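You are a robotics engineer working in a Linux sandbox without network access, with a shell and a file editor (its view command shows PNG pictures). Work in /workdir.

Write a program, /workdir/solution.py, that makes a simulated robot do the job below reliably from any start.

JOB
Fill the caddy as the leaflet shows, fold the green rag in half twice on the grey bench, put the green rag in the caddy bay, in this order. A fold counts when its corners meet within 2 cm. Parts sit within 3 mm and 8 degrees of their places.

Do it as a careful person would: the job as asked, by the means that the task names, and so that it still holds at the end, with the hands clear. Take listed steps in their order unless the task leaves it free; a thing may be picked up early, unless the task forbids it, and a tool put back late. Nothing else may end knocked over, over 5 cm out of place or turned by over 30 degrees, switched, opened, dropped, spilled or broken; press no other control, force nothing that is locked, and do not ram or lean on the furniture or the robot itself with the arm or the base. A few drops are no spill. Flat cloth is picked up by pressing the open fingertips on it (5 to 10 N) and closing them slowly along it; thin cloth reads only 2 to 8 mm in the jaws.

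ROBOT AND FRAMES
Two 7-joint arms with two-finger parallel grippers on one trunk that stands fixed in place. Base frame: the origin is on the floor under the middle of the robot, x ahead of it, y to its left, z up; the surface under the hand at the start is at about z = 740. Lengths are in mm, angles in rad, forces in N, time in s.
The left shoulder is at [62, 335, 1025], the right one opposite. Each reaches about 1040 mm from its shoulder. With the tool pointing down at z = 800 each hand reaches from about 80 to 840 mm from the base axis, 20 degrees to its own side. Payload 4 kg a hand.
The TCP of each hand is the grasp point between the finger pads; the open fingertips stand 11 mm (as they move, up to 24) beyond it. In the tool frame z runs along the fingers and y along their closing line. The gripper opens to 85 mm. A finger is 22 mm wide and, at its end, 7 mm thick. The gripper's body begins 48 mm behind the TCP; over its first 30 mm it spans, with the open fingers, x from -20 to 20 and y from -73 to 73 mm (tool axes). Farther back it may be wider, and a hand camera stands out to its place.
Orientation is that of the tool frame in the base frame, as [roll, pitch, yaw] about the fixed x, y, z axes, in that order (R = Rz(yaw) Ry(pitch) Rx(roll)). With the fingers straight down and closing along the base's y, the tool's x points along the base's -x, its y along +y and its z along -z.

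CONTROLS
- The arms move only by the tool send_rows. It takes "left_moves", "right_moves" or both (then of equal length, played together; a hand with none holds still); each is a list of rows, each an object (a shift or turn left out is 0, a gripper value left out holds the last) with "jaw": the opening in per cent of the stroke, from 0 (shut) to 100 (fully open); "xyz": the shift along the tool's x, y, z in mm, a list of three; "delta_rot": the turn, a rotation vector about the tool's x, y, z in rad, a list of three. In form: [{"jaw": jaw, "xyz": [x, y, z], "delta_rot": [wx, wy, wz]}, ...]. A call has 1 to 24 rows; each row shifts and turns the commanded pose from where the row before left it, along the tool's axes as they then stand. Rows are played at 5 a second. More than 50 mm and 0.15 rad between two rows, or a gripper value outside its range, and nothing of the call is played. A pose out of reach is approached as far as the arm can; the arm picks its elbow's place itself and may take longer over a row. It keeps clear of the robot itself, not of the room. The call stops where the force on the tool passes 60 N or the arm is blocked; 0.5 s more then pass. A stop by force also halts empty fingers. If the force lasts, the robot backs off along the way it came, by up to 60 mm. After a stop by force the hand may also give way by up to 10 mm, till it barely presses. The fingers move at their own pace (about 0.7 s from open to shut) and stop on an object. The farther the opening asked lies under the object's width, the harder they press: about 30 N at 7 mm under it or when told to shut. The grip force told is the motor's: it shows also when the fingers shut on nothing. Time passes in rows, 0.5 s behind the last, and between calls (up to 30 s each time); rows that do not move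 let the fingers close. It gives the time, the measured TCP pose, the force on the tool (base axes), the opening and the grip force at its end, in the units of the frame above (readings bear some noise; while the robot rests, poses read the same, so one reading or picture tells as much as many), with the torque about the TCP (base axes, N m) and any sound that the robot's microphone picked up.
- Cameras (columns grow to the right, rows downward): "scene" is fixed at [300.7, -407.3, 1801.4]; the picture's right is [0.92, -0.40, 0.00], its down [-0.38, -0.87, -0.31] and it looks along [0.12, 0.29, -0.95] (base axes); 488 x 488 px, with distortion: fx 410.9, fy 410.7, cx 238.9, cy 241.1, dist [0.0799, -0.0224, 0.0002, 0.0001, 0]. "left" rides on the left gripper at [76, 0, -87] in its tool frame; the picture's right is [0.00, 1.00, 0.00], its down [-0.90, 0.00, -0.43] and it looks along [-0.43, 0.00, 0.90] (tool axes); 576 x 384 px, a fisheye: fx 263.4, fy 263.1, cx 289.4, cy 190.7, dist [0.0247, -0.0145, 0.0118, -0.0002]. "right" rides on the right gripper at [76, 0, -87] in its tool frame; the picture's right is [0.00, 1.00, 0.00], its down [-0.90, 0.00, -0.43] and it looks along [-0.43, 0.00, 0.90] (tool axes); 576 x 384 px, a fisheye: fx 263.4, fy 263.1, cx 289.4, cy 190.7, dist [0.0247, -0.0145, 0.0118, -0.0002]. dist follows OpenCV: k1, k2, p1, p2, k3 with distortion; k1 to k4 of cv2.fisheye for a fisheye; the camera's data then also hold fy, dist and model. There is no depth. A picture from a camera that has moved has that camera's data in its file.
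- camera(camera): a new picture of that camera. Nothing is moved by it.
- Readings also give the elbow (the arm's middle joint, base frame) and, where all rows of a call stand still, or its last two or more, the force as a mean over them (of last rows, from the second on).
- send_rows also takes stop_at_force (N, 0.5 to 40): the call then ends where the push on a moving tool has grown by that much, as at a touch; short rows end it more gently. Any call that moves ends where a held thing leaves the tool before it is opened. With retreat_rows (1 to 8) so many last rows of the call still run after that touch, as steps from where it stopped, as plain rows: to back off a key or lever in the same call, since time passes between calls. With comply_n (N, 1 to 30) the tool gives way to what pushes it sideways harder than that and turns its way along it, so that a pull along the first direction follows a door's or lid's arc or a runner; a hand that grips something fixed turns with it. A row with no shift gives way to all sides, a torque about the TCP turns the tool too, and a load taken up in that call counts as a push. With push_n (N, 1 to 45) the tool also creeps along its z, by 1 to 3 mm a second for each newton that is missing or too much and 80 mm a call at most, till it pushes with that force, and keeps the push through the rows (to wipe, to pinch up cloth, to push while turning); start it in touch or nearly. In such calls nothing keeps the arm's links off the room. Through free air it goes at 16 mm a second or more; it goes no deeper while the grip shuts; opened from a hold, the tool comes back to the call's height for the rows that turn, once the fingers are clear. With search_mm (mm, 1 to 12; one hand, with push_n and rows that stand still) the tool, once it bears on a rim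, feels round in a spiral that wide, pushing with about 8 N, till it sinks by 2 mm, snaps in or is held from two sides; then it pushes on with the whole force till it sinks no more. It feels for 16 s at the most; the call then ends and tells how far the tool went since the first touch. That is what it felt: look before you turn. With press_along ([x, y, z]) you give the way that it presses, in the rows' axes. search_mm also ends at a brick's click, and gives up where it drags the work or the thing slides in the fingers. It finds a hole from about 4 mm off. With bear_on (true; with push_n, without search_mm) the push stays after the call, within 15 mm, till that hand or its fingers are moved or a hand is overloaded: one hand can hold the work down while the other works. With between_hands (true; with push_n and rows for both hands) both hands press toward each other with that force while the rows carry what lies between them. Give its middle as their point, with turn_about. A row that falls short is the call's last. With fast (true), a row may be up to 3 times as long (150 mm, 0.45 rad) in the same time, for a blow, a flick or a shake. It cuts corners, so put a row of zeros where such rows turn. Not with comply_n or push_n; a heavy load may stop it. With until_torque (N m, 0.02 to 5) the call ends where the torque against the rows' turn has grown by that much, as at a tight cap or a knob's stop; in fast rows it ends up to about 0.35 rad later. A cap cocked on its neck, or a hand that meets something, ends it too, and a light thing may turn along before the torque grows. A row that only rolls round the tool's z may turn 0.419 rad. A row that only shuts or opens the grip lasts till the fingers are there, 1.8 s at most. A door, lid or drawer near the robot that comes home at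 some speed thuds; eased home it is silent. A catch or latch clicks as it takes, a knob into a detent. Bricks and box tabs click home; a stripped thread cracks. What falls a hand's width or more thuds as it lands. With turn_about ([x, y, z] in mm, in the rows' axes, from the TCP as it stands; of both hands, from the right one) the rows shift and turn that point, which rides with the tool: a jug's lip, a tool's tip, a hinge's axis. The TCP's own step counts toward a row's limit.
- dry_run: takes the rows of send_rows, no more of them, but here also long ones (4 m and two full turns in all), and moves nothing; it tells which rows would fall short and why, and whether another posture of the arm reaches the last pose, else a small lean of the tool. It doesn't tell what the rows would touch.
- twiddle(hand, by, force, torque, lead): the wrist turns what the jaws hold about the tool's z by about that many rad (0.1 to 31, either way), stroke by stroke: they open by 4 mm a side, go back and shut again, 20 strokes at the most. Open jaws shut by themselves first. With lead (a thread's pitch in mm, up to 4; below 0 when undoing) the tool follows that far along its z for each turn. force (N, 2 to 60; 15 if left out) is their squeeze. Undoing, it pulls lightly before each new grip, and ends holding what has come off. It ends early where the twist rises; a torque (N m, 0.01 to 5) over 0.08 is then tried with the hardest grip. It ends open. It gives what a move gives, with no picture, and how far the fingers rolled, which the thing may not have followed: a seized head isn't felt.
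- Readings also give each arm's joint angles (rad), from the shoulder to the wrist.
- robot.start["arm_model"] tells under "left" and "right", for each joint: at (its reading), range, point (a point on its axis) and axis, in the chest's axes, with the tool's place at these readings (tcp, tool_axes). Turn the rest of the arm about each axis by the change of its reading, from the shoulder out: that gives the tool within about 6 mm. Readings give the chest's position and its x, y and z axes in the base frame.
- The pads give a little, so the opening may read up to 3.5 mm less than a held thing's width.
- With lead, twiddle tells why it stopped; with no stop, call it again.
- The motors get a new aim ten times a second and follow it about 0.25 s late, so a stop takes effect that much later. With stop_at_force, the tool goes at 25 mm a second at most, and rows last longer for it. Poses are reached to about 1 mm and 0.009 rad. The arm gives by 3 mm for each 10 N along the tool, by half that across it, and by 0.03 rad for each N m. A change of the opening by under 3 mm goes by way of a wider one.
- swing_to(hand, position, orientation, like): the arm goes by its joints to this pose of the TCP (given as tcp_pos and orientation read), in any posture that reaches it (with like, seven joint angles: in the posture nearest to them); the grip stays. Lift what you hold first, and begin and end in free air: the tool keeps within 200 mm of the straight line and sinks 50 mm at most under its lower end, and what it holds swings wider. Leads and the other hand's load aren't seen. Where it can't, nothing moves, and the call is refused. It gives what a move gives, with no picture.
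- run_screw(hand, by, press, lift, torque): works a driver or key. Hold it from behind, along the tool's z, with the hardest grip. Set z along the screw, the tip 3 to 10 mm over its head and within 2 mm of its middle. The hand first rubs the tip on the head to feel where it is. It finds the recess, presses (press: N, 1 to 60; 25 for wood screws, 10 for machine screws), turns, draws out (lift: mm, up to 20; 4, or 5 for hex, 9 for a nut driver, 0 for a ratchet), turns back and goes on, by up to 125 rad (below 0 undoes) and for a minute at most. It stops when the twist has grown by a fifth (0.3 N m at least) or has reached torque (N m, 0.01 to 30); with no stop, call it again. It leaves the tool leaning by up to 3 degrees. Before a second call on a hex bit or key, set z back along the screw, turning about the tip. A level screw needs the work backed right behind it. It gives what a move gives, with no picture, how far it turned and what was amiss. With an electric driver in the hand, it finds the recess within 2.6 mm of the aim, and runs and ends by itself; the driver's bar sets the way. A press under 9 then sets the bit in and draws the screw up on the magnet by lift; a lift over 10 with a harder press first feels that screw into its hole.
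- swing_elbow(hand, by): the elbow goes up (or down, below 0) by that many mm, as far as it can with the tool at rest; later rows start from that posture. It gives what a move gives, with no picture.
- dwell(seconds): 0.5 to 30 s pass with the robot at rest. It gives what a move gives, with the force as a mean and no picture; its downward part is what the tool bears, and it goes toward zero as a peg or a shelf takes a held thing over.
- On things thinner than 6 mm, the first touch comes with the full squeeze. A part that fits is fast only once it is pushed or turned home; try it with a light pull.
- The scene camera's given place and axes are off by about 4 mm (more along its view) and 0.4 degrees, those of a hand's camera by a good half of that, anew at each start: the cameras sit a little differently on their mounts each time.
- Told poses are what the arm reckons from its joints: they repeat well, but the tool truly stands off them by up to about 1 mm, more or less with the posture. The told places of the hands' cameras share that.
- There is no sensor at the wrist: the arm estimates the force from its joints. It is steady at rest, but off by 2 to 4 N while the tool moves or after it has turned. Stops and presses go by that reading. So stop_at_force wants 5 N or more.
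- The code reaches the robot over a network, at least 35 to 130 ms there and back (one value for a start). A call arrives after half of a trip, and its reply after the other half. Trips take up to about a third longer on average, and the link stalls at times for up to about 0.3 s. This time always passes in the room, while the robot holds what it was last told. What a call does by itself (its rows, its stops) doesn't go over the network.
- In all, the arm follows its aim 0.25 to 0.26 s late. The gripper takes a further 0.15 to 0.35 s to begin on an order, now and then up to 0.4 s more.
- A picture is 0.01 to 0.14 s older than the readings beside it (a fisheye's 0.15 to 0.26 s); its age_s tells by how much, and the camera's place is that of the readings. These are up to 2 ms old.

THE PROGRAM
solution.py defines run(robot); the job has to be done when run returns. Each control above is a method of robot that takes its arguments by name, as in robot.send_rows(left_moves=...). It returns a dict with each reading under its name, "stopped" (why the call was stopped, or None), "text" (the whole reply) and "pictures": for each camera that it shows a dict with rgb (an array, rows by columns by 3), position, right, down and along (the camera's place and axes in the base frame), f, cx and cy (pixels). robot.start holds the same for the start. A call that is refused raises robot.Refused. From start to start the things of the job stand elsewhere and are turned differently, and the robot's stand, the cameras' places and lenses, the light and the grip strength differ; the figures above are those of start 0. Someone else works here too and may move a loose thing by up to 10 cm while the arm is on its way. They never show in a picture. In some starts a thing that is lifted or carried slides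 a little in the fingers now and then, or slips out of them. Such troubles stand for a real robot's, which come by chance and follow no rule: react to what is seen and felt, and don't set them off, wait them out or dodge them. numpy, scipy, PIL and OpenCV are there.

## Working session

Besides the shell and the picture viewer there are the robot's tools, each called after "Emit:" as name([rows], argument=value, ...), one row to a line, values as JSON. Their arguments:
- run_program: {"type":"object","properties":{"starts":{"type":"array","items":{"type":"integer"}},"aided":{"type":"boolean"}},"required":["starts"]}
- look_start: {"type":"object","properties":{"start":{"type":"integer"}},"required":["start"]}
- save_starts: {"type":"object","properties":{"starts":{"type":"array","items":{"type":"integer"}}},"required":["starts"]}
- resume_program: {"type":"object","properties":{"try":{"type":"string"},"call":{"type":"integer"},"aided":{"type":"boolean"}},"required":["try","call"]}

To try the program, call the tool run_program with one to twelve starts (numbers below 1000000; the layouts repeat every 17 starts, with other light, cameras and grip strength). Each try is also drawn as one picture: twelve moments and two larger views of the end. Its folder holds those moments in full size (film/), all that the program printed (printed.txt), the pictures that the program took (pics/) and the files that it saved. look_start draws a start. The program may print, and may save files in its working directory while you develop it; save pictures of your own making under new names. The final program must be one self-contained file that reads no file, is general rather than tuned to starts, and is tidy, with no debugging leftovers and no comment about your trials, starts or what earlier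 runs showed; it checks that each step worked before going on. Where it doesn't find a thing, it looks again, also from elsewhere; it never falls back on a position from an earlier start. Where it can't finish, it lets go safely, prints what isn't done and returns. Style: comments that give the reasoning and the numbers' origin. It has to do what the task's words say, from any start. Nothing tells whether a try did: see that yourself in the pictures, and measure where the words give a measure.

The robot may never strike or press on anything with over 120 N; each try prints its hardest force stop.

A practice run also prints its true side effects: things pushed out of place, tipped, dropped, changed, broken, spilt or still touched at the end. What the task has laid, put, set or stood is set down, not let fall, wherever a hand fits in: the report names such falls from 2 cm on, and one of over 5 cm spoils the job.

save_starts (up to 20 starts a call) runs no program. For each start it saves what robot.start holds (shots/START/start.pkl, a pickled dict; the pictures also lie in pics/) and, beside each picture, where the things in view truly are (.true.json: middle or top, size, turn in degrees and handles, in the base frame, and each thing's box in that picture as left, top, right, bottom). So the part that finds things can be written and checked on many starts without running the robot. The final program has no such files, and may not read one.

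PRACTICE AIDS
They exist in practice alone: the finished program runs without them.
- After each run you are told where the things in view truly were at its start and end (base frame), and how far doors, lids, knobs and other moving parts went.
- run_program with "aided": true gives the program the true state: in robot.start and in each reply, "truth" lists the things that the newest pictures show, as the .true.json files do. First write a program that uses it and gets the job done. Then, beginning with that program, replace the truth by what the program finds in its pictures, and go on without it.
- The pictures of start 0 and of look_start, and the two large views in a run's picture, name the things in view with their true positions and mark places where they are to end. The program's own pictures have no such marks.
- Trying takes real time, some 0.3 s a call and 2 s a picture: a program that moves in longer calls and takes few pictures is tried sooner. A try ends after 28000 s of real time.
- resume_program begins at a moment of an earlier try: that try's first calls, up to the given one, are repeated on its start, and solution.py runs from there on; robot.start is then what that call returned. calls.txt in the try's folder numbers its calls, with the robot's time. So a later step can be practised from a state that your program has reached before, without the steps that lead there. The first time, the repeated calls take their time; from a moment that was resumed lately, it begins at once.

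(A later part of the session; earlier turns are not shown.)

```bash
cd /workdir/dev; cat p10_geom.py p20_motion.py
```

```text
import contextlib
import functools
import itertools

import cv2
import numpy as np
from scipy import ndimage
from scipy.optimize import least_squares
from scipy.spatial.transform import Rotation

AHEAD, LEFT, UP = np.eye(3)
BENCH = 740.0  # height of the bench top, as the task tells it
PATIENCE = 3000.0  # after so many seconds nothing is begun anew


# ---------------------------------------------------------------- geometry

def unit(v):
    v = np.asarray(v, float)
    return v / max(np.linalg.norm(v), 1e-12)


def norm(v):
    return float(np.linalg.norm(v))


def wrap(angle):
    return (angle + np.pi) % (2 * np.pi) - np.pi


def heading(angle):
    return np.array([np.cos(angle), np.sin(angle), 0.0])


def angle_of(v):
    return float(np.arctan2(v[1], v[0]))


def at_height(p, z):
    return np.array([p[0], p[1], z], float)


def turn(rotvec):
    return cv2.Rodrigues(np.asarray(rotvec, float))[0]


def rotvec_of(R):
    return Rotation.from_matrix(R).as_rotvec()


def tool_down(side, lean=0.0, roll=0.0):
    """Tool axes with the fingers down and the camera towards heading `side`.

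    `lean` tips the wrist towards the camera's side, `roll` towards tool y.
    """
    x = heading(side)
    R = np.column_stack([x, np.cross(-UP, x), -UP])
    return R @ turn([0, -lean, 0]) @ turn([roll, 0, 0])


class View:
    """One picture with its lens model."""

    def __init__(self, pic, mount=np.zeros(6)):
        self.rgb = np.ascontiguousarray(pic["rgb"])
        self.h, self.w = self.rgb.shape[:2]
        u, _, vt = np.linalg.svd(np.column_stack([pic["right"], pic["down"], pic["along"]]))
        self.told = np.array(pic["position"], float), u @ vt
        self.remount(mount)
        self.f = np.array([pic["f"], pic.get("fy", pic["f"])], float)
        self.c = np.array([pic["cx"], pic["cy"]], float)
        self.fisheye = pic.get("model") == "fisheye"
        self.k = np.array(pic.get("dist", np.zeros(5)), float)
        # 1 where the room shows: inside the lens's circle and not behind the robot.
        self.clear = (cv2.blur(self.rgb.max(2), (5, 5)) > 3).astype(np.float32)

    def remount(self, mount):
        """Correct the told place by a shift and a turn in the camera's own axes."""
        pos, R = self.told
        self.pos, self.R = pos + R @ mount[:3], R @ turn(mount[3:])

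    def _bend(self, t):
        k, s = self.k, t * t
        if self.fisheye:
            return t * (1 + s * (k[0] + s * (k[1] + s * (k[2] + s * k[3]))))
        return t * (1 + s * (k[0] + s * (k[1] + s * k[4])))

    def project(self, points):
        q = (np.asarray(points, float) - self.pos) @ self.R
        r = np.maximum(np.hypot(q[..., 0], q[..., 1]), 1e-9)
        t = np.minimum(np.arctan2(r, q[..., 2]), 1.6 if self.fisheye else 1.1)
        t = self._bend(t if self.fisheye else np.tan(t))
        return q[..., :2] * (t / r)[..., None] * self.f + self.c

    def rays(self, pixels):
        m = (np.asarray(pixels, float) - self.c) / self.f
        r = np.maximum(np.hypot(m[..., 0], m[..., 1]), 1e-9)
        t = r.copy()
        for _ in range(6):
            t = t * r / self._bend(t)
        t = t if self.fisheye else np.arctan(t)
        d = np.concatenate([m * (np.sin(t) / r)[..., None], np.cos(t)[..., None]], -1)
        return d @ self.R.T

    def on_plane(self, pixels, z):
        d = self.rays(pixels)
        return self.pos + d * ((z - self.pos[2]) / np.minimum(d[..., 2], -1e-3))[..., None]

    def hide(self, balls, margin=10):
        """Mark what balls (x, y, z, radius) cover, and a margin (px) round it."""
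        for ball in balls:
            ray = ball[:3] - self.pos
            if ray @ self.R[:, 2] > 0.35 * norm(ray) and norm(ray) > 1.5 * ball[3]:
                radius = self.f[0] * np.arcsin(ball[3] / norm(ray)) + margin
                cv2.circle(self.clear, self.project(ball[:3]).astype(int).tolist(), int(radius), 0, -1)

    def smooth(self):
        return cv2.GaussianBlur(self.rgb.astype(np.float32), (0, 0), 0.7)

    def tone(self):
        """Colour against the bench's: log ratios red/green and blue/green, and log brightness.

        Cast and exposure differ from camera to camera and the light falls off
        across the bench, so brightness is taken against the bench nearby.
        """
        red, green, blue = np.moveaxis(np.log(self.smooth + 40), 2, 0)
        tone = np.dstack([red - green, blue - green, (red + green + blue) / 3])
        spots = self.on_plane(np.dstack(np.meshgrid(np.arange(0, self.w, 4), np.arange(0, self.h, 4))), BENCH)
        small = tone[::4, ::4]
        bench = (np.abs(spots[..., :2] - [540, -120]) < [190, 500]).all(2) & (self.clear[::4, ::4] > 0)
        grey = np.array([0, 0, 5.1])
        for within in ([0.13, 0.16, 0.6], [0.06, 0.07, 0.45], [0.04, 0.05, 0.35]):
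            like = bench & (np.abs(small - grey) < within).all(2)
            grey = np.median(small[like], axis=0) if like.sum() > 30 else grey
        weight = like.astype(np.float32)
        light = cv2.GaussianBlur(weight * (small[..., 2] - grey[2]), (0, 0), 12)
        light /= cv2.GaussianBlur(weight, (0, 0), 12) + 0.01
        tone[..., 2] -= cv2.resize(light, (self.w, self.h))
        return (tone - grey).astype(np.float32)


def sample(image, pixels):
    """Bilinear values of an image at an array of (column, row) places."""
    pixels = np.asarray(pixels, np.float32)
    flat = pixels.reshape(-1, 2)
    width = 1024  # cv2.remap takes no map side of 32767 or more
    padded = np.zeros(((len(flat) // width + 1) * width, 2), np.float32)
    padded[:len(flat)] = flat
    out = cv2.remap(image, padded.reshape(-1, width, 2), None, cv2.INTER_LINEAR)
    out = out.reshape((-1,) + image.shape[2:])[:len(flat)]
    return out.reshape(pixels.shape[:-1] + image.shape[2:])


class Arm:
    """Kinematics of one arm from the model that the robot tells."""

    def __init__(self, model, chest, chest_axes):
        C = np.array(chest_axes, float).T
        self.q0 = np.array(model["at"], float)
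        self.range = np.array(model["range"], float)
        self.points = np.array(model["point"], float) @ C.T + chest
        self.axes = np.array([unit(a) for a in model["axis"]]) @ C.T
        self.tcp = C @ np.array(model["tcp"], float) + chest
        u, _, vt = np.linalg.svd(C @ np.array(model["tool_axes"], float).T)
        self.tool = u @ vt

    def forward(self, q):
        """TCP, tool axes, and each joint's point and axis."""
        R, t = np.eye(3), np.zeros(3)
        points, axes = np.empty((7, 3)), np.empty((7, 3))
        for i in range(7):
            points[i], axes[i] = R @ self.points[i] + t, R @ self.axes[i]
            step = turn(axes[i] * (q[i] - self.q0[i]))
            R, t = step @ R, step @ (t - points[i]) + points[i]
        return R @ self.tcp + t, R @ self.tool, points, axes

    def solve(self, p, R, q, upright=0.0, steps=40):
        """Joint angles near q for a pose, or None.

        With `upright` the spare freedom is used to raise the elbow.
        """
        q = np.array(q, float)
        low, high = self.range[:, 0] + 0.04, self.range[:, 1] - 0.04
        for i in range(steps):
            at, axes_at, points, axes = self.forward(q)
            error = np.concatenate([(p - at) / 300, cv2.Rodrigues(R @ axes_at.T)[0].ravel()])
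            free = upright if i < steps - 8 else 0.0
            if norm(error) < 1e-3 and not free:
                return q
            J = np.vstack([np.cross(axes, at - points).T / 300, axes.T])
            inverse = J.T @ np.linalg.inv(J @ J.T + 1e-3 * np.eye(6))
            dq = inverse @ error
            if free:
                rise = np.zeros(7)
                rise[:3] = np.cross(axes[:3], points[3] - points[:3])[:, 2] / 300
                dq += free * (np.eye(7) - inverse @ J) @ rise
            q = np.clip(q + dq * min(1.0, 0.4 / max(np.abs(dq).max(), 1e-9)), low, high)
        return None


# --------------------------------------------------------------- obstacles

class Box:
    def __init__(self, foot, size, axes=np.eye(3)):
        self.half, self.axes = np.array(size, float) / 2, axes
        self.middle = foot + axes[:, 2] * self.half[2]

    def distance(self, points):
        d = np.abs((points - self.middle) @ self.axes) - self.half
        return np.linalg.norm(np.maximum(d, 0), axis=-1) + np.minimum(d.max(-1), 0)


class Rod:
    def __init__(self, foot, axis, length, radius):
        self.axis, self.half, self.radius = axis, length / 2, radius
        self.middle = foot + axis * self.half

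    def distance(self, points):
        along = (points - self.middle) @ self.axis
        out = np.linalg.norm(points - self.middle - along[..., None] * self.axis, axis=-1)
        a, b = np.abs(along) - self.half, out - self.radius
        return np.hypot(np.maximum(a, 0), np.maximum(b, 0)) + np.minimum(np.maximum(a, b), 0)


class Room:
    """What is known to stand about, as named lists of solids."""

    def __init__(self):
        self.solids = {}

    def gap(self, balls, touching=()):
        """Least distance of balls (x, y, z, radius) from the solids, and whose it is."""
        gaps = [(float((solid.distance(balls[..., :3]) - balls[..., 3]).min()), name)
                for name, solids in self.solids.items() if name not in touching
                for solid in solids]
        return min(gaps, default=(np.inf, None))


# ------------------------------------------------------------------ motion

class Trouble(Exception):
    """A step went wrong in a way that calls for a new look and a new try."""


class Blocked(Trouble):
    """A move cannot be made; nothing has moved."""


def toward(way, angle):
    """The level rotation vector that tips fingers which point down towards a way."""
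    return np.cross(way, UP) * angle


def split_pose(R):
    """Tool axes as (level rotation vector that tips the tool, camera side)."""
    axis = np.cross(-UP, R[:, 2])
    tip = unit(axis) * np.arctan2(norm(axis), -R[2, 2])
    return tip, angle_of(turn(-tip) @ R[:, 0])


def join_pose(tip, side):
    return turn(tip) @ tool_down(side)


def finger_length(width):
    """How far the fingertips stand beyond the TCP: 11 mm open, 24 mm shut, on an arc."""
    return float(np.interp(width, [0, 20, 42, 65, 85], [24.5, 24, 22.5, 18, 11]))


def gripper_balls(width):
    """The hand as balls (x, y, z, radius) in the tool frame, fingers first."""
    end, y = finger_length(width), width / 2
    half = [(x, y + 3.5, end - d, 3.5) for x in (-7.5, 0, 7.5) for d in (3.5, 11, 19, 27, 35)]
    for x in (-7, 7):  # the links bulge outwards behind the 38 mm long pads
        half += [(x, y + 8, end - 46, 9), (x, y + 17, end - 61, 13), (x, y / 2 + 35, end - 78, 14),
                 (x, 54, -78, 17)]
    half += [(0, 24, -68, 20), (56, 25, -153, 29)]
    body = [(0, 0, -68, 20), (0, 0, -108, 41), (0, 0, -145, 41), (0, 0, -185, 39),
            (0, 0, -225, 39), (0, 0, -265, 41), (0, 0, -310, 48),
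            (83, 0, -100, 21), (55, 0, -115, 20), (56, 0, -153, 29), (-45, 0, -104, 21)]
    half = np.array(half, float)
    return np.vstack([half, half * [1, -1, 1, 1], body])


class Goal:
    """A pose that a hand passes, with the speed (mm/s), opening and clearance of the way there."""

    def __init__(self, p, R=None, jaw=None, speed=220.0, clearance=None):
        self.p, self.R, self.jaw, self.speed = np.array(p, float), R, jaw, speed
        self.clearance = clearance


class Hand:
    STROKE = 85.0
    UPPER, FORE, WRIST = 420.8, 314.4, 309.5  # link lengths of the told arm model
    SHUT = finger_length(0)

    def __init__(self, rig, name):
        self.rig, self.name = rig, name
        start = rig.robot.start
        self.arm = Arm(start["arm_model"][name], np.array(start["chest position"]),
                       start["chest axes"])
        self.shoulder = self.arm.points[1]
        self.mount = np.zeros(6)  # how its camera sits off the told place
        self.load = np.empty((0, 4))  # what it holds, as balls in the tool frame

    def read(self, key):
        return np.array(self.rig.readings[f"{self.name}_{key}"], float)

    p = property(lambda self: self.read("tcp_pos"))
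    R = property(lambda self: Rotation.from_euler("xyz", self.read("orientation")).as_matrix())
    q = property(lambda self: self.read("joint angles"))
    force = property(lambda self: self.read("force"))
    width = property(lambda self: float(self.read("gripper_width")))
    tip = property(lambda self: self.p + self.SHUT * self.R[:, 2])
    side = property(lambda self: split_pose(self.R)[1])

    def bearing(self, p):
        return angle_of(np.asarray(p) - self.shoulder)

    def elbow(self, wrist):
        """The elbow's highest place for a place of the wrist."""
        line = wrist - self.shoulder
        d = np.clip(norm(line), 150, self.UPPER + self.FORE - 1)
        along = (d * d + self.UPPER ** 2 - self.FORE ** 2) / (2 * d)
        u = unit(line)
        return self.shoulder + along * u + np.sqrt(self.UPPER ** 2 - along ** 2) * unit(UP - u[2] * u)

    def ease(self, p, R):
        """Least margin (rad) that the elbow-up posture keeps at a pose.

        Outside it the wrist flips over or a joint meets its stop (the told
        ranges, less a little), and the arm then swings its elbow into the room.
        """
        wrist = p - self.WRIST * R[:, 2]
        line = wrist - self.shoulder
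        if not 200 < norm(line) < self.UPPER + self.FORE - 1:
            return -1.0
        elbow = self.elbow(wrist)
        along = unit(wrist - elbow)
        across = heading(angle_of(line) + np.pi / 2)
        fold = np.arccos(along @ unit(elbow - self.shoulder))
        bend = np.arccos(np.clip(R[:, 2] @ along, -1, 1))
        swivel = np.arctan2(R[:, 2] @ across, R[:, 2] @ np.cross(across, along))
        roll = np.arctan2(along @ R[:, 1], along @ R[:, 0])
        return float(min(fold - 0.4, 2.4 - fold, bend - 0.25, 1.97 - bend, 1.5 - abs(swivel),
                         2.75 - abs(roll), (norm(line[:2]) - 130) / 200,
                         (norm((p - 110 * R[:, 2] - self.shoulder)[:2]) - 150) / 200))

    def posture(self, p, R):
        """The elbow-up joint angles for a pose, or None if it is out of reach."""
        seed = [self.arm.axes[0, 2] * self.bearing(p - self.WRIST * R[:, 2]),
                0.6, 0.0, 1.3, 0.0, 1.2, 0.0]
        _, axes, _, joint_axes = self.arm.forward(seed)
        seed[6] = np.sign(joint_axes[6, 2]) * wrap(split_pose(R)[1] - split_pose(axes)[1])
        return self.arm.solve(p, R, seed, upright=0.5)

    def balls(self, p, R, width, elbow=None, laden=True):
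        """Hand, load and arm as balls in the base frame; the elbow is up unless it is given."""
        hand = np.vstack([gripper_balls(width)] + [self.load] * laden)
        hand[:, :3] = p + hand[:, :3] @ R.T
        wrist = p - self.WRIST * R[:, 2]
        elbow = self.elbow(wrist) if elbow is None else elbow
        return np.vstack([hand, np.linspace([*wrist, 46], [*elbow, 50], 8),
                          np.linspace([*elbow, 52], [*self.shoulder, 52], 9)])

    body = property(lambda self: self.balls(self.p, self.R, self.width, self.read("elbow")))

    def raise_elbow(self):
        """Move by move the elbow drifts sideways, in the end into the wall."""
        if norm(self.read("elbow") - self.elbow(self.p - self.WRIST * self.R[:, 2])) > 70:
            with contextlib.suppress(Trouble):
                self.rig.call("swing_elbow", hand=self.name, by=200)

    def least_lean(self, place, side, along=None, tilt=np.zeros(3)):
        """The most upright pose with this camera side that the arm takes easily.

        `place` gives the TCP for given tool axes. The tool is tipped by `tilt`
        and leans in the upright plane of heading `along` (else of the shoulder).
        """
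        along = self.bearing(place(tool_down(side))) if along is None else along
        for lean in sorted(np.arange(-0.9, 0.91, 0.03), key=abs):
            R = join_pose(tilt + toward(heading(along), lean), side)
            if self.ease(place(R), R) > 0.08:
                return place(R), R
        raise Blocked(f"the {self.name} hand cannot reach {np.round(place(tool_down(side)))}")

    def tip_at(self, point, side=None, speed=200.0, jaw=None, **leaning):
        """The goal that brings the shut fingertips to a point."""
        pose = self.least_lean(lambda R: point - self.SHUT * R[:, 2],
                               self.side if side is None else side, **leaning)
        return Goal(*pose, jaw=jaw, speed=speed)

    def shifted(self, by, speed=200.0, jaw=None):
        """The goal that shifts the fingertips and turns the tool no more than it must."""
        try:
            return self.tip_at(self.tip + by, speed=speed, jaw=jaw, tilt=split_pose(self.R)[0])
        except Blocked:
            return Goal(self.p + by, jaw=jaw, speed=speed)

    def aim(self, target, distance, side):
        """The goal from which the camera sees a target clear of the fingers."""
        camera, sight = np.array([76, 0, -87.0]), np.array([-np.sin(0.1), 0, np.cos(0.1)])
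        return Goal(*self.least_lean(lambda R: target - R @ (camera + distance * sight), side))

    def legs(self, goals):
        """Start and end of each leg as (place, tip, side).

        Turns go round the way that keeps the last joint off its stops, which
        lie where the camera faces the shoulder.
        """
        q = self.q
        _, R, _, axes = self.arm.forward(np.append(q[:6], 0.0))
        mid = self.bearing(self.p) + wrap(split_pose(R)[1] - self.bearing(self.p))
        wound = mid - q[6] * float(axes[6] @ R[:, 2])
        last = (self.p, split_pose(self.R)[0], wound + wrap(self.side - wound))
        out = []
        for goal in goals:
            tip, side = last[1:]
            if goal.R is not None:
                tip, side = split_pose(goal.R)
                mid = self.bearing(goal.p - self.WRIST * goal.R[:, 2])
                near = last[2] + wrap(side - last[2])
                side = near if abs(near - last[2]) < 0.3 else mid + wrap(side - mid)
            out.append((last, (goal.p, tip, side)))
            last = out[-1][1]
        return out

    def go(self, *goals, **options):
        return self.rig.go({self: goals}, **options)

    def highest(self, p, R, limit):
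        """The highest place over p, up to a limit, at which the arm still takes these axes."""
        places = (at_height(p, z) for z in np.arange(limit, p[2], -15))
        return next((place for place in places if self.ease(place, R) > 0), p)

    def travel(self, goal, jaw=None):
        """Go to a goal by the lowest way that is free: up, across and down."""
        self.raise_elbow()
        low, high = sorted((self.p[2], goal.p[2]))
        inner = at_height((self.p + goal.p) / 2 * [1, 0.7, 0], low)  # room to turn in, off the wall
        for clearance, detour, rise in itertools.product((12, 3), (0, 1), (0, 35, 80, 130, 190)):
            stops = [(inner, self.R), (inner, goal.R)] * detour + [(goal.p, goal.R)]
            route = [Goal(self.highest(self.p, self.R, high + rise), speed=150)]
            route += [Goal(self.highest(p, R, high + rise), R, jaw, clearance=clearance) for p, R in stops]
            with contextlib.suppress(Blocked):
                return self.go(*route, Goal(goal.p, goal.R, speed=120))
        raise Blocked(f"the {self.name} hand finds no way to {np.round(goal.p)}")

    def view(self, target, distance, sides):
        """Look at a target with the camera on the first of these sides that can be reached."""
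        for side in sides:
            with contextlib.suppress(Blocked):
                self.travel(self.aim(target, distance, side))
                return self.look()
        raise Blocked(f"the {self.name} hand cannot look at {np.round(target)}")

    def grip(self, width):
        return self.rig.send({self: [{"jaw": 100 * width / self.STROKE}]})

    def look(self):
        self.rig.wait(0.5)  # a picture is up to 0.26 s older than its pose
        view = View(self.rig.call("camera", camera=self.name)["pictures"][self.name], self.mount)
        view.hide(self.body[:len(gripper_balls(0))], 5)
        view.hide(next(hand for hand in self.rig.hands if hand is not self).body)
        return view


class Rig:
    """The robot: both hands, the latest readings and what it knows of the room."""

    def __init__(self, robot):
        self.robot = robot
        self.readings = dict(robot.start)
        self.left, self.right = Hand(self, "left"), Hand(self, "right")
        self.hands = (self.left, self.right)
        self.room = Room()

    def call(self, control, **arguments):
        try:
            reply = getattr(self.robot, control)(**arguments)
        except self.robot.Refused as refusal:
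            raise Trouble(f"{control} was refused: {refusal}") from None
        self.readings.update(reply)
        return reply

    def wait(self, seconds):
        self.call("dwell", seconds=seconds)

    def send(self, rows, **options):
        """Play rows, 24 to a call; gives the reason of a stop, or None."""
        for i in range(0, max(map(len, rows.values())), 24):
            moves = {hand.name + "_moves": r[i:i + 24] for hand, r in rows.items()}
            stopped = self.call("send_rows", **moves, **options)["stopped"]
            if stopped:
                return stopped
        return None

    def gap(self, moving, touching=()):
        """Least clearance, and from what, of the moving hands {hand: balls}."""
        a, b = (moving[hand] if hand in moving else hand.body for hand in self.hands)
        between = np.linalg.norm(a[:, None, :3] - b[:, :3], axis=2) - a[:, None, 3] - b[:, 3]
        return min((float(between.min()) - 10, "other arm"),
                   self.room.gap(np.vstack(list(moving.values())), touching))

    def path(self, plan):
        """Row by row, poses {hand: (p, R, width)} through goals, and the clearance asked there."""
        legs = {hand: hand.legs(goals) for hand, goals in plan.items()}
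        width = {hand: hand.width for hand in plan}
        for i in range(len(next(iter(plan.values())))):
            count = 1
            for hand, goals in plan.items():
                a, b = legs[hand][i]
                turning = np.hypot(norm(b[1] - a[1]), b[2] - a[2])
                step = min(goals[i].speed / 5, 48.0)  # 5 rows a second, 50 mm and 0.15 rad a row
                count = max(count, int(np.ceil(max(norm(b[0] - a[0]) / step, turning / 0.125))))
                width[hand] = width[hand] if goals[i].jaw is None else goals[i].jaw
            for t in np.arange(1, count + 1) / count:
                poses = {}
                for hand in plan:
                    p, tip, side = (a + t * (b - a) for a, b in zip(*legs[hand][i]))
                    poses[hand] = (p, join_pose(tip, side), width[hand])
                yield poses, next(iter(plan.values()))[i].clearance

    def rows(self, plan, touching=()):
        """The rows for a plan; raises Blocked if hand or arm would hit something on it.

        The arm follows rows with the least turn of its joints, which foretells the elbow's way.
        """
        before = {hand: (hand.p, hand.R, hand.width) for hand in plan}
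        joints = {hand: hand.q for hand in plan}
        least = min(self.gap({hand: hand.body for hand in plan}, touching)[0] - 1, 0)
        rows = {hand: [] for hand in plan}
        for poses, clearance in self.path(plan):
            moving = {}
            for hand, (p, R, width) in poses.items():
                q = hand.arm.solve(p, R, joints[hand])
                if q is None and clearance is not None:
                    raise Blocked("the way is out of reach")
                joints[hand] = joints[hand] if q is None else q
                moving[hand] = hand.balls(p, R, width, hand.arm.forward(joints[hand])[2][3])
                p0, R0, width0 = before[hand]
                row = {"xyz": (R0.T @ (p - p0)).tolist(), "delta_rot": rotvec_of(R0.T @ R).tolist()}
                rows[hand].append(row if width == width0 else {**row, "jaw": 100 * width / Hand.STROKE})
            gap, name = self.gap(moving, touching)
            if gap < (least if clearance is None else clearance):
                raise Blocked(f"the way is blocked by the {name}")
            before = poses
        return rows

    def go(self, plan, touching=(), **options):
        """Lead one or both hands through their goals; gives the reason of a stop asked for."""
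        stopped = self.send(self.rows(plan, touching), **options)
        if stopped and "stop_at_force" not in options:
            raise Trouble(stopped)
        if not stopped and any(norm(hand.p - goals[-1].p) > 25 for hand, goals in plan.items()):
            raise Trouble("a move fell short")
        return stopped
```

```bash
cd /workdir/dev; cat p38_site.py p60_run.py t_site.py t_rag.py t_full.py dbg.py dbg_rag.py var.sh mk.sh; ls /workdir/tmp /workdir/runs | tail -80
```

```text
# ---------------------------------------------------------------- the site

class Site:
    """The bench and what stands on it, as the hands' cameras find them."""

    def __init__(self, rig):
        self.rig, self.solids = rig, rig.room.solids
        self.parts = [Part(name) for name in SHAPES]
        self.caddy = None
        self.filled = []  # names of the parts that sit in their holes
        # The arms stand on a plate as high as the bench.
        self.solids["robot"] = [Rod(at_height(hand.shoulder, BENCH), UP, 200, 52) for hand in rig.hands]
        self.solids["robot"].append(Box([35, 0, BENCH - 40], [260, 920, 40]))

    def survey(self):
        rig = self.rig
        for hand in rig.hands:
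            self.go_home(hand)
        left, right = rig.left.look(), rig.right.look()
        self.find_bench(left, right)
        self.find_caddy(right)
        views = self.overview()
        self.find_leaflet(views)
        self.calibrate(rig.right, [right] + views)
        self.go_home(rig.right, -450)
        self.calibrate(rig.left, [left])
        self.go_home(rig.left)
        self.find_bench(left, right)

    def go_home(self, hand, y=None):
        """High over the bench's middle, elbow up and the camera facing ahead."""
        y = (300 if hand is self.rig.left else -300) if y is None else y
        hand.travel(hand.tip_at(np.array([450.0, y, 1060.0]), 0.0), jaw=Hand.STROKE)
        q = hand.posture(hand.p, hand.R)
        if q is not None and np.abs(q - hand.q).max() > 0.8:
            self.rig.call("swing_to", hand=hand.name, position=hand.p.tolist(),
                          orientation=hand.read("orientation").tolist(), like=q.tolist())

    def retreat(self, but=None):
        """Bring the hands home from wherever they are; what blocks them is left in short steps."""
        hands = [hand for hand in reversed(self.rig.hands) if hand is not but]
        for _ in range(8):
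            for hand in [hand for hand in hands if hand.tip[2] > BENCH + 40]:
                with contextlib.suppress(Trouble):
                    self.go_home(hand)
                    hands.remove(hand)
            if not hands:
                return
            for hand in hands:
                other = next(other for other in self.rig.hands if other is not hand)
                away, back = unit((hand.p - other.p) * [1, 1, 0]), -hand.R[:, 2]
                for way in (back + away / 3, UP, UP + away, away, unit(hand.shoulder - hand.p)):
                    with contextlib.suppress(Trouble):
                        hand.go(hand.shifted(50 * unit(way), 120), touching=["bench", "bay"])
                        break

    def looks(self, hand, places, distance, sides):
        """Views of places (behind the bench's front, y), as far as the hand can take them."""
        for x, y in places:
            with contextlib.suppress(Blocked):
                yield hand.view(np.array([self.front + x, y, BENCH]), distance, sides)

    def find_bench(self, left, right):
        """Each edge is sought outwards from under the hands."""
        self.front = 440 - bench_edge(left, np.array([440, 80, BENCH]), -AHEAD, 300 * LEFT)
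        self.left = 300 + bench_edge(left, np.array([self.front + 15, 300, BENCH]), LEFT, 200 * AHEAD)
        self.wall = -480 - bench_edge(right, np.array([self.front + 15, -480, BENCH]), -LEFT, 280 * AHEAD)
        # The bench is 830 mm deep; a table as high adjoins it from 245 mm behind its front.
        self.solids.update({
            "bench": [Box([self.front + 415, (self.left + self.wall) / 2, BENCH - 40],
                          [830, self.left - self.wall, 40])],
            "next table": [Box([self.front + 645, self.left + 405, BENCH - 40], [800, 800, 40])],
            "wall": [Box([700, self.wall - 50, 0], [2000, 100, 2500])],
            # Other people's things lie at the back and on that table; the hands keep off both.
            "clutter": [Box([self.front + 665, (self.left + self.wall) / 2, BENCH], [330, self.left - self.wall, 100]),
                        Box([self.front + 670, self.left + 470, BENCH], [700, 600, 40])]})

    def set_caddy(self, R, t):
        self.caddy = Caddy(R, t)
        self.solids.update(self.caddy.solids())
        for part in self.parts:
            if part.name in self.filled:
                part.foot, part.axis = self.caddy.seat(part.name), UP
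                self.note(part)

    def find_caddy(self, *views):
        """Find the caddy anywhere on the bench: in the views given, else in new ones.

        The holes tell its ends apart. Once those are known, its outline will do.
        """
        shape, yaws = Caddy.shape(), np.arange(60) * np.pi / 30
        if self.caddy:
            shape, yaws = Caddy.shape(Caddy.HOLES), self.caddy.yaw + np.arange(-10, 11) * np.pi / 30
        fresh = self.looks(self.rig.right, ((200, -120), (130, -20), (300, -260)), 430, (0.0, 0.7, -0.7))
        for view in itertools.chain(views, fresh):
            seen, R, t = hunt([view], shape, np.array([self.front + 240, -100, 0]), (210, 330), yaws)
            if seen > 0.55:
                return self.set_caddy(R, t)
        raise Trouble("the caddy is not in view")

    def track_caddy(self, view):
        """Follow the caddy's small shifts; tells whether it is still there."""
        _, R, t = settle([view], Caddy.shape(self.filled), self.caddy.R, self.caddy.t)
        there = evidence([view], Caddy.shape(Caddy.HOLES), R, t)[0] > 0.35
        if there:
            self.set_caddy(R, t)
        return there

    def overview(self, sides=(0.0, 0.7, -0.7)):
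        """Four views of the bench's right half; the last ones also show the leaflet's foot."""
        y = self.caddy.t[1]
        places = ((110, y - 170), (110, self.wall + 180), (310, self.wall + 180), (340, y - 130))
        return list(self.looks(self.rig.right, places, 410, sides))

    def find_leaflet(self, views):
        fresh = self.looks(self.rig.right, ((380, -150), (380, -300)), 480, (0.0, 0.7, -0.7))
        for group in itertools.chain([views], ([view] for view in fresh)):
            seen, R, t = hunt(group, leaflet_shape(), np.array([self.front + 400, -200, 0]), (160, 300),
                              np.linspace(-0.7, 0.7, 23))
            if seen > 0.4:
                leaning = R @ axes_along(LEAFLET_UP)
                self.solids["leaflet"] = [Box(t + 20 * leaning[:, 0], [40, 420, 297], leaning),
                                          Box(t + 120 * R[:, 0], [150, 420, 100], R)]
                return
        raise Trouble("the leaflet is not in view")

    def calibrate(self, hand, views):
        """Find how a camera sits on its mount: only then do all its views of the caddy agree.

        The views turn and shift, as turning about one point would leave the camera's roll open.
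        """
        for distance, side, y in ((300, -1.4, 40), (220, 1.4, -40)):
            target = self.caddy.point(-100, y, Caddy.DECK)
            views = views + [hand.view(target, distance, hand.bearing(target) + side * np.array([1, 0.6, 0]))]
        R, t = self.caddy.R, self.caddy.t

        def pose(x):
            for view in views:
                view.remount(x[3:])
            return turn(UP * x[2]) @ R, t + [x[0], x[1], 0]

        # The task tells the mounts' errors: some 2 mm, more along the view, and 0.25 degrees.
        shape = Caddy.shape(self.filled)
        x = fit(views, shape, pose, np.array([10, 10, 0.1, 3, 3, 5, 0.004, 0.004, 0.004]), (7, 5, 3, 2))
        if min(evidence([view], shape, *pose(x))[0] for view in views[-2:]) < 0.4:
            raise Trouble("the caddy has moved between two pictures")
        hand.mount = x[3:]
        self.set_caddy(*pose(x))

    def note(self, part):
        """Enter a part, as it now stands, among the obstacles."""
        self.solids[part.name] = [] if part.foot is None else part.solids()

    def seated(self, part, *views):
        """Whether a part shows in its hole, which leaves it no room to be 3 mm or 8 degrees off."""
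        places = [lattice(self.caddy.seat(part.name) + z * UP, 2, 1) for z in (-1.5, 0, 1.5)]
        return search(views, part.shape.sunk(), [np.eye(3)], np.vstack(places), 2)[0] > 0.3

    def spot_parts(self, parts, views, near=None):
        """Find parts in some views; the grey bottle comes last, as its cap is like the others'."""
        def allowed(points):
            taken = [solid.distance(points) < 6 for name in (*SHAPES, "leaflet")
                     for solid in self.solids.get(name, [])]
            return (((near or self.solids["bench"][0]).distance(points * [1, 1, 0] + BENCH * UP) < 25)
                    & (points[..., 0] < self.front + 560) & ~np.any(taken, axis=0))

        for part in parts:
            self.solids.pop(part.name, None)
        for part in sorted(parts, key=lambda part: part.name == "grey bottle"):
            part.find(views, allowed, self.caddy)
            if part.seen > Part.SEEN:
                self.note(part)

    def find_parts(self):
        """Find all loose parts. Doubtful ones get a closer look, missing ones a look from elsewhere."""
        hand, parts = self.rig.right, [part for part in self.parts if part.name not in self.filled]
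        for attempt, sides in enumerate(((0.0, 0.7, -0.7), (1.4, 0.7, 0.0), (-1.4, -0.7, 0.0))):
            views = self.overview(sides)
            if attempt:
                places = ((300, self.caddy.t[1] + 80), (110, self.caddy.t[1] + 80))
                views += self.looks(hand, places, 410, sides)
            elif not self.track_caddy(views[0]):
                self.find_caddy(*views[:1])
            self.spot_parts(parts, views)
            if "board" not in self.solids:
                self.find_board(views)
            for part in parts:
                if part.foot is not None and part.seen < Part.SURE:
                    place = [part.middle[:2] - [self.front, 0]]
                    close = [view for side in (-1, 1) for view in self.looks(
                        hand, place, 300, hand.bearing(part.foot) + side * np.array([1.2, 0.6, 0]))]
                    self.spot_parts([part], close or views, Rod(at_height(part.middle, BENCH), UP, 1, 55))
            parts = [part for part in parts if part.seen <= Part.SEEN]
            for part in parts:
                part.foot = None
            if not parts:
                return

    def find_board(self, views):
        """The brush starts in a socket near the middle of the bottle board."""
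        brush = next(part for part in self.parts if part.name == "brush")
        if brush.seen > Part.SEEN:
            seen, R, t = hunt(views, board_shape(), brush.foot, 15, np.arange(30) * np.pi / 30)
            self.solids["board"] = [Box(t, [190, 130, Part.BOARD], R)] * (seen > 0.4)
            self.solids["socket"] = [Rod(brush.foot, UP, 18, 10)]

    def free_spots(self, near):
        """Bare places on the bench to set a part down, the nearest first."""
        spots = lattice(np.array([self.front + 280, self.wall + 330, BENCH]), (215, 240), 24)
        others = [solid for name, solids in self.solids.items() if name != "bench" for solid in solids]
        spots = spots[np.min([solid.distance(spots + 5 * UP) for solid in others], axis=0) > 48]
        return spots[np.argsort(np.linalg.norm(spots - near, axis=1))]


# ------------------------------------------------------------------ the job

def persist(site, step, let_go, tries):
    """Do a step. After a trouble the hands are freed, the caddy is sought and the step is begun anew."""
    for tries_left in reversed(range(tries)):
        try:
            return step()
        except Trouble as trouble:
            with contextlib.suppress(Trouble):
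                let_go()
                site.retreat()
            if not tries_left or site.rig.readings["clock"] > PATIENCE:
                raise
            print(f"trying again: {trouble}")
            if site.caddy:
                with contextlib.suppress(Trouble):
                    site.find_caddy()


def run(robot):
    rig = Rig(robot)
    site = Site(rig)
    parts, rag = PartWork(rig, site), RagWork(rig, site)
    steps = (("find the bench and the caddy", site.survey, site.retreat, 4),
             ("clear the rag off the caddy", rag.pull_clear, rag.recover, 4),
             ("fill the caddy", parts.fill, parts.let_go, 2),
             ("fold the rag twice and put it in the bay", rag.fold_and_stow, rag.recover, 20),
             ("check the filled caddy", parts.review, parts.let_go, 3))
    for i, (_, *step) in enumerate(steps):
        try:
            persist(site, *step)
        except Trouble as trouble:
            print(f"not done, as {trouble}: " + "; ".join(name for name, *_ in steps[i:]))
            return
    site.retreat()
    print("done")
_LAY=[[725, -20, 492, -81, -95, 811, -142, -83], [775, -70, 553, -85, 72, 873, -187, -80], [775, -70, 552, 28, 104, 870, -170, -71], [675, -170, 438, -218, 102, 762, -254, -90], [625, -20, 414, -33, 79, 701, -119, -96], [775, -170, 495, -194, 78, 813, -254, -79], [775, -70, 551, -118, -97, 847, -185, -100], [725, -120, 503, -161, 74, 818, -218, -100], [775, -120, 525, -154, 66, 852, -236, -95], [725, -120, 487, -159, 96, 739, -217, -86], [675, -220, 469, -215, -79, 762, -331, -86], [775, -120, 535, -97, -99, 825, -234, -91], [725, -70, 489, -94, 72, 779, -157, -92], [625, -70, 386, -133, 111, 710, -179, -76], [775, -170, 512, -195, -91, 857, -284, -96], [775, -70, 530, -130, 178, 853, -194, -90], [775, -120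, 547, -159, -97, 853, -209, -107]]
def virtual_fill(site):
    site.filled=list(SHAPES); site.set_caddy(site.caddy.R,site.caddy.t)
def true_site(rig,k):
    bx,by,cx,cy,ca,lx,ly,la=_LAY[k]; site=Site(rig)
    site.front,site.left,site.wall=bx-415,by+620,by-620
    site.solids.update({"bench":[Box([bx,by,700],[830,1240,40])],"wall":[Box([700,site.wall-50,0],[2000,100,2500])],"next table":[Box([site.front+645,site.left+405,700],[800,800,40])]})
    site.set_caddy(turn(UP*np.radians(ca)),np.array([cx,cy,740.])); virtual_fill(site)
    R=turn(UP*np.radians(la+90)); f=np.array([lx,ly,740.])-R[:,0]*67; leaning=R@axes_along(LEAFLET_UP)
    site.solids["leaflet"]=[Box(f+20*leaning[:,0],[40,420,297],leaning),Box(f+120*R[:,0],[150,420,100],R)]
    return site
def layout(rig):
    c=T(rig,'paint caddy')
    if c is None: rig.right.look(); c=T(rig,'paint caddy')
    return int(np.argmin([abs(l[2]-c['centre'][0])+abs(l[3]-c['centre'][1])+abs(l[4]-c['yaw']) for l in _LAY]))
def run(robot):
    rig=Rig(robot)
    try:
        k=layout(rig); site=true_site(rig,k)
        site.solids["clutter"]=[Box([site.front + 665, (site.left + site.wall) / 2, BENCH], [330, site.left - site.wall, 100]),Box([site.front + 670, site.left + 470, BENCH], [700, 600, 40])]
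        for h in rig.hands: site.go_home(h)
        w=RagWork(rig,site); note(rig,'layout',k)
        w.fold_and_stow()
    except Trouble as e: note(rig,'TROUBLE',e,getattr(w,'measures',None))
    except Exception: print(_tb.format_exc()[-900:])

PATIENCE=VAR[0]
_run=run
hook(PartWork,'fill',lambda s,r: note(s.rig,'FILLED'))
hook(PartWork,'review',lambda s,r: note(s.rig,'REVIEWED'))
hook(RagWork,'recover',before=lambda s: note(s.rig,'RECOVER',getattr(s,'measures',None)))
hook(PartWork,'let_go',before=lambda s: note(s.rig,'LETGO'))
def run(robot):
    try: _run(robot)
    except Exception: print(_tb.format_exc()[-1200:])


# ---- development hooks (not part of the final program)
import time as _time, pickle as _pickle, json as _json, traceback as _tb
_T0=_time.time()
np.set_printoptions(precision=1,suppress=True,linewidth=200)
_N=[0]; _K=[0]; _TRUTH={}
_oldcall=Rig.call
_LOG=open('log.jsonl','w'); _OUT=open('out.txt','w'); _print=print
def print(*a,**k): _print(*a,file=_OUT,flush=True)
def _call(self,control,**a):
    _N[0]+=1
    rep=_oldcall(self,control,**a)
    for t in rep.get('truth') or []: _TRUTH[t['name']]=t
    if rep.get('stopped') and 'as was asked' not in rep['stopped']: print(f'  !{_N[0]} STOP',rep['stopped'][:160])
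    if control=='send_rows':
        extra=[k+': '+str(v) for k,v in rep.items() if not k.startswith(('head pan','left_','right_','chest','truth','pictures','text','stopped','clock')) and 'joints allow' not in k and not k.startswith(('stop','hardest'))]
        if extra: print(f'  !{_N[0]}',[e.replace('approached as far as the arm can','').replace('(1 is at the shoulder)','')[:200] for e in extra])
    rec={k:v for k,v in rep.items() if k not in('pictures','text')}
    rec['n']=_N[0]; rec['control']=control; rec['real']=round(_time.time()-_T0,1)
    rec['args']={k:v for k,v in a.items() if not k.endswith('_moves')}
    if control=='camera':
        _K[0]+=1; _pickle.dump((rep['pictures'][a['camera']],rep.get('truth'),{**{k:v for k,v in self.readings.items() if k.startswith(('left_','right_'))},'mount':getattr(self,a['camera']).mount if a['camera']!='scene' else None}),open(f"v{_K[0]:03d}_{_N[0]}{a['camera'][0]}.pkl",'wb'))
    _LOG.write(_json.dumps(rec,default=str)+'\n'); _LOG.flush()
    return rep
Rig.call=_call
_oldinit=Rig.__init__
def _init(self,robot): _pickle.dump({k:v for k,v in robot.start.items() if k!='pictures'},open('start.pkl','wb')); _oldinit(self,robot)
Rig.__init__=_init
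def T(rig,name):
    for t in rig.readings.get('truth') or []: _TRUTH[t['name']]=t
    return _TRUTH.get(name)
def note(rig,*a): print(f"[{_N[0]} v{_K[0]} t={rig.readings['clock']:.0f}]",*a)
def corners(rig):
    t=T(rig,'green rag'); return np.array(t['own_corners']) if t else None
def spread4(rig):
    c=corners(rig); d=np.linalg.norm(c[:,None,:2]-c[None,:,:2],axis=2); o=np.argsort(c[:,2]); r=(c-c.mean(0)).round().astype(int)
    return f"max {d.max():.0f} x {r[:,0].tolist()} y {r[:,1].tolist()} z {(c[:,2]-740).astype(int).tolist()}"
def hook(cls,name,after=None,before=None):
    old=getattr(cls,name)
    def new(self,*a,**k):
        if before: before(self,*a,**k)
        r=old(self,*a,**k)
        if after: after(self,r,*a,**k)
        return r
    setattr(cls,name,new)
def _take(s,r,holds,push):
    c=corners(s.rig); out=[]
    for h in holds:
        w=h.hand.width
        d=np.linalg.norm(c-h.hand.tip,axis=1); out.append(f"{h.hand.name[0].upper()} w{w} c{d.argmin()}@{d.min():.0f}")
    note(s.rig,'pinch',push,*out)
hook(RagWork,'pinch',_take)
hook(RagWork,'lay_out',lambda s,r,*a,**k: note(s.rig,f'laid span {norm(s.left.tip-s.right.tip):.0f} open {T(s.rig,"green rag")["lies_open"]}',s.left.width,s.right.width))
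hook(RagWork,'draw_out',lambda s,r,*a: note(s.rig,f'drawn E{((s.left.tip-corners(s.rig))@r).max():.0f}'))
hook(RagWork,'open_up',before=lambda s,*a: note(s.rig,'OPEN'))
hook(RagWork,'pull_clear',lambda s,r: note(s.rig,'CLEAR',s.rounds))
def _half(s,r):
    c=corners(s.rig); o=np.argsort(c[:,1]); out=[]
    under=s.__dict__.get('_near')
    for i,j in (o[:2],o[2:]):
        if under is not None and i not in under: i,j=j,i
        out.append((c[i]-c[j])[:2].astype(int).tolist())
    s._order=o
    note(s.rig,'HALF top-bottom',out,'z',(c[:,2]-740).astype(int).tolist(),np.round(r[0].rectangle()[2:4]))
hook(RagWork,'half',_half)
def _once(s):
    ends=[s.right.tip,s.left.tip]; e=unit((ends[1]-ends[0])*[1,1,0]); n=np.cross(e,UP)
    c=corners(s.rig); o=np.argsort(c@n)[:2]; s._near=list(o)
    note(s.rig,'FOLD1',round(angle_of(e),1),[round(float((ends[np.argmin([norm(p-c[i]) for p in ends])]-c[i])@n)) for i in np.argsort(c@n)])
def _once2(s,r):
    c=corners(s.rig); s._order=o=np.argsort(c[:,1]); note(s.rig,'F1',[round(norm((c[i]-c[j])[:2])) for i,j in (o[:2],o[2:])])
hook(RagWork,'fold_once',_once2,before=_once)
def _f2(s):
    c=corners(s.rig); o=s.__dict__.get('_order',np.arange(4))
    return f"fixed-moved {(c[o[:2]].mean(0)-c[o[2:]].mean(0)).round().astype(int).tolist()} "+spread4(s.rig)
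hook(RagWork,'slip_off',lambda s,r,h,*a: note(s.rig,'off',_f2(s)),lambda s,h,*a: note(s.rig,'held',h.width,_f2(s)))
hook(RagWork,'fold_again',lambda s,r: note(s.rig,'F2',np.round(s.measures),'top',T(s.rig,'green rag')['top_z']))
hook(RagWork,'carry',lambda s,r,h: note(s.rig,'BAY',round(h),s.left.width,spread4(s.rig)[:7]))
def _stowed(s,r,*a):
    t=T(s.rig,'green rag'); note(s.rig,'STOWED',spread4(s.rig),'centre',np.array(t['centre'])-s.site.caddy.bay,t.get('size'),t['lies_open'])
hook(RagWork,'stow',_stowed)
hook(RagWork,'check_stowed',lambda s,r: note(s.rig,'CHECKED',np.round(s.measures,2)))
hook(RagWork,'take_overhang',lambda s,r,e,o,j: note(s.rig,'OVER jut',round(j),s.left.width))
hook(RagWork,'abreast',lambda s,r,span,*p: len(p)>3 and (p[0][0]>s.brink or abs(p[0][1]-p[-1][1])>1) and note(s.rig,'via',round(p[0][0]-s.site.front),round(p[0][1]-p[-1][1])))
cd /workdir/dev; echo "VAR=$1" > var.py; shift; ./mk.sh p10_geom.py p20_motion.py dbg.py arm.py var.py "$@"
#!/bin/bash
cd /workdir/dev; cat "$@" > ../solution.py; python3 -c "import ast;ast.parse(open('/workdir/solution.py').read())"
059_start40
059_start43
059_start44
059_start45
059_start47
059_start48
059_start49
059_start50

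/workdir/tmp:
a.png
aim.py
b.png
b1.py
bands.py
bay.py
brief.sh
c1.py
cad.py
cal.pkl
cg.py
chk.py
col.py
drag2.py
draw.py
draw2.py
e.py
e1.py
e2.py
el.py
f1.py
fk
g1.py
g1.txt
g2.py
g2.txt
geo.py
h0.png
h1.png
h2.py
held.py
hem.py
hem2.py
j.py
lay.pkl
lg2.py
m.png
o1.txt
o2.txt
plat.py
pz.py
q.py
r1.py
r2.py
rb.py
rim.py
rr.py
rv.py
s1.py
s2.py
s3.py
sc0.png
sc1.png
sc2.png
seq.py
seq2.py
shear.py
so.py
st.py
st1.py
st2.py
swing.py
taut.py
tp.py
tp2.py
tplan.py
tr.py
ts.py
vv.py
z.py
```

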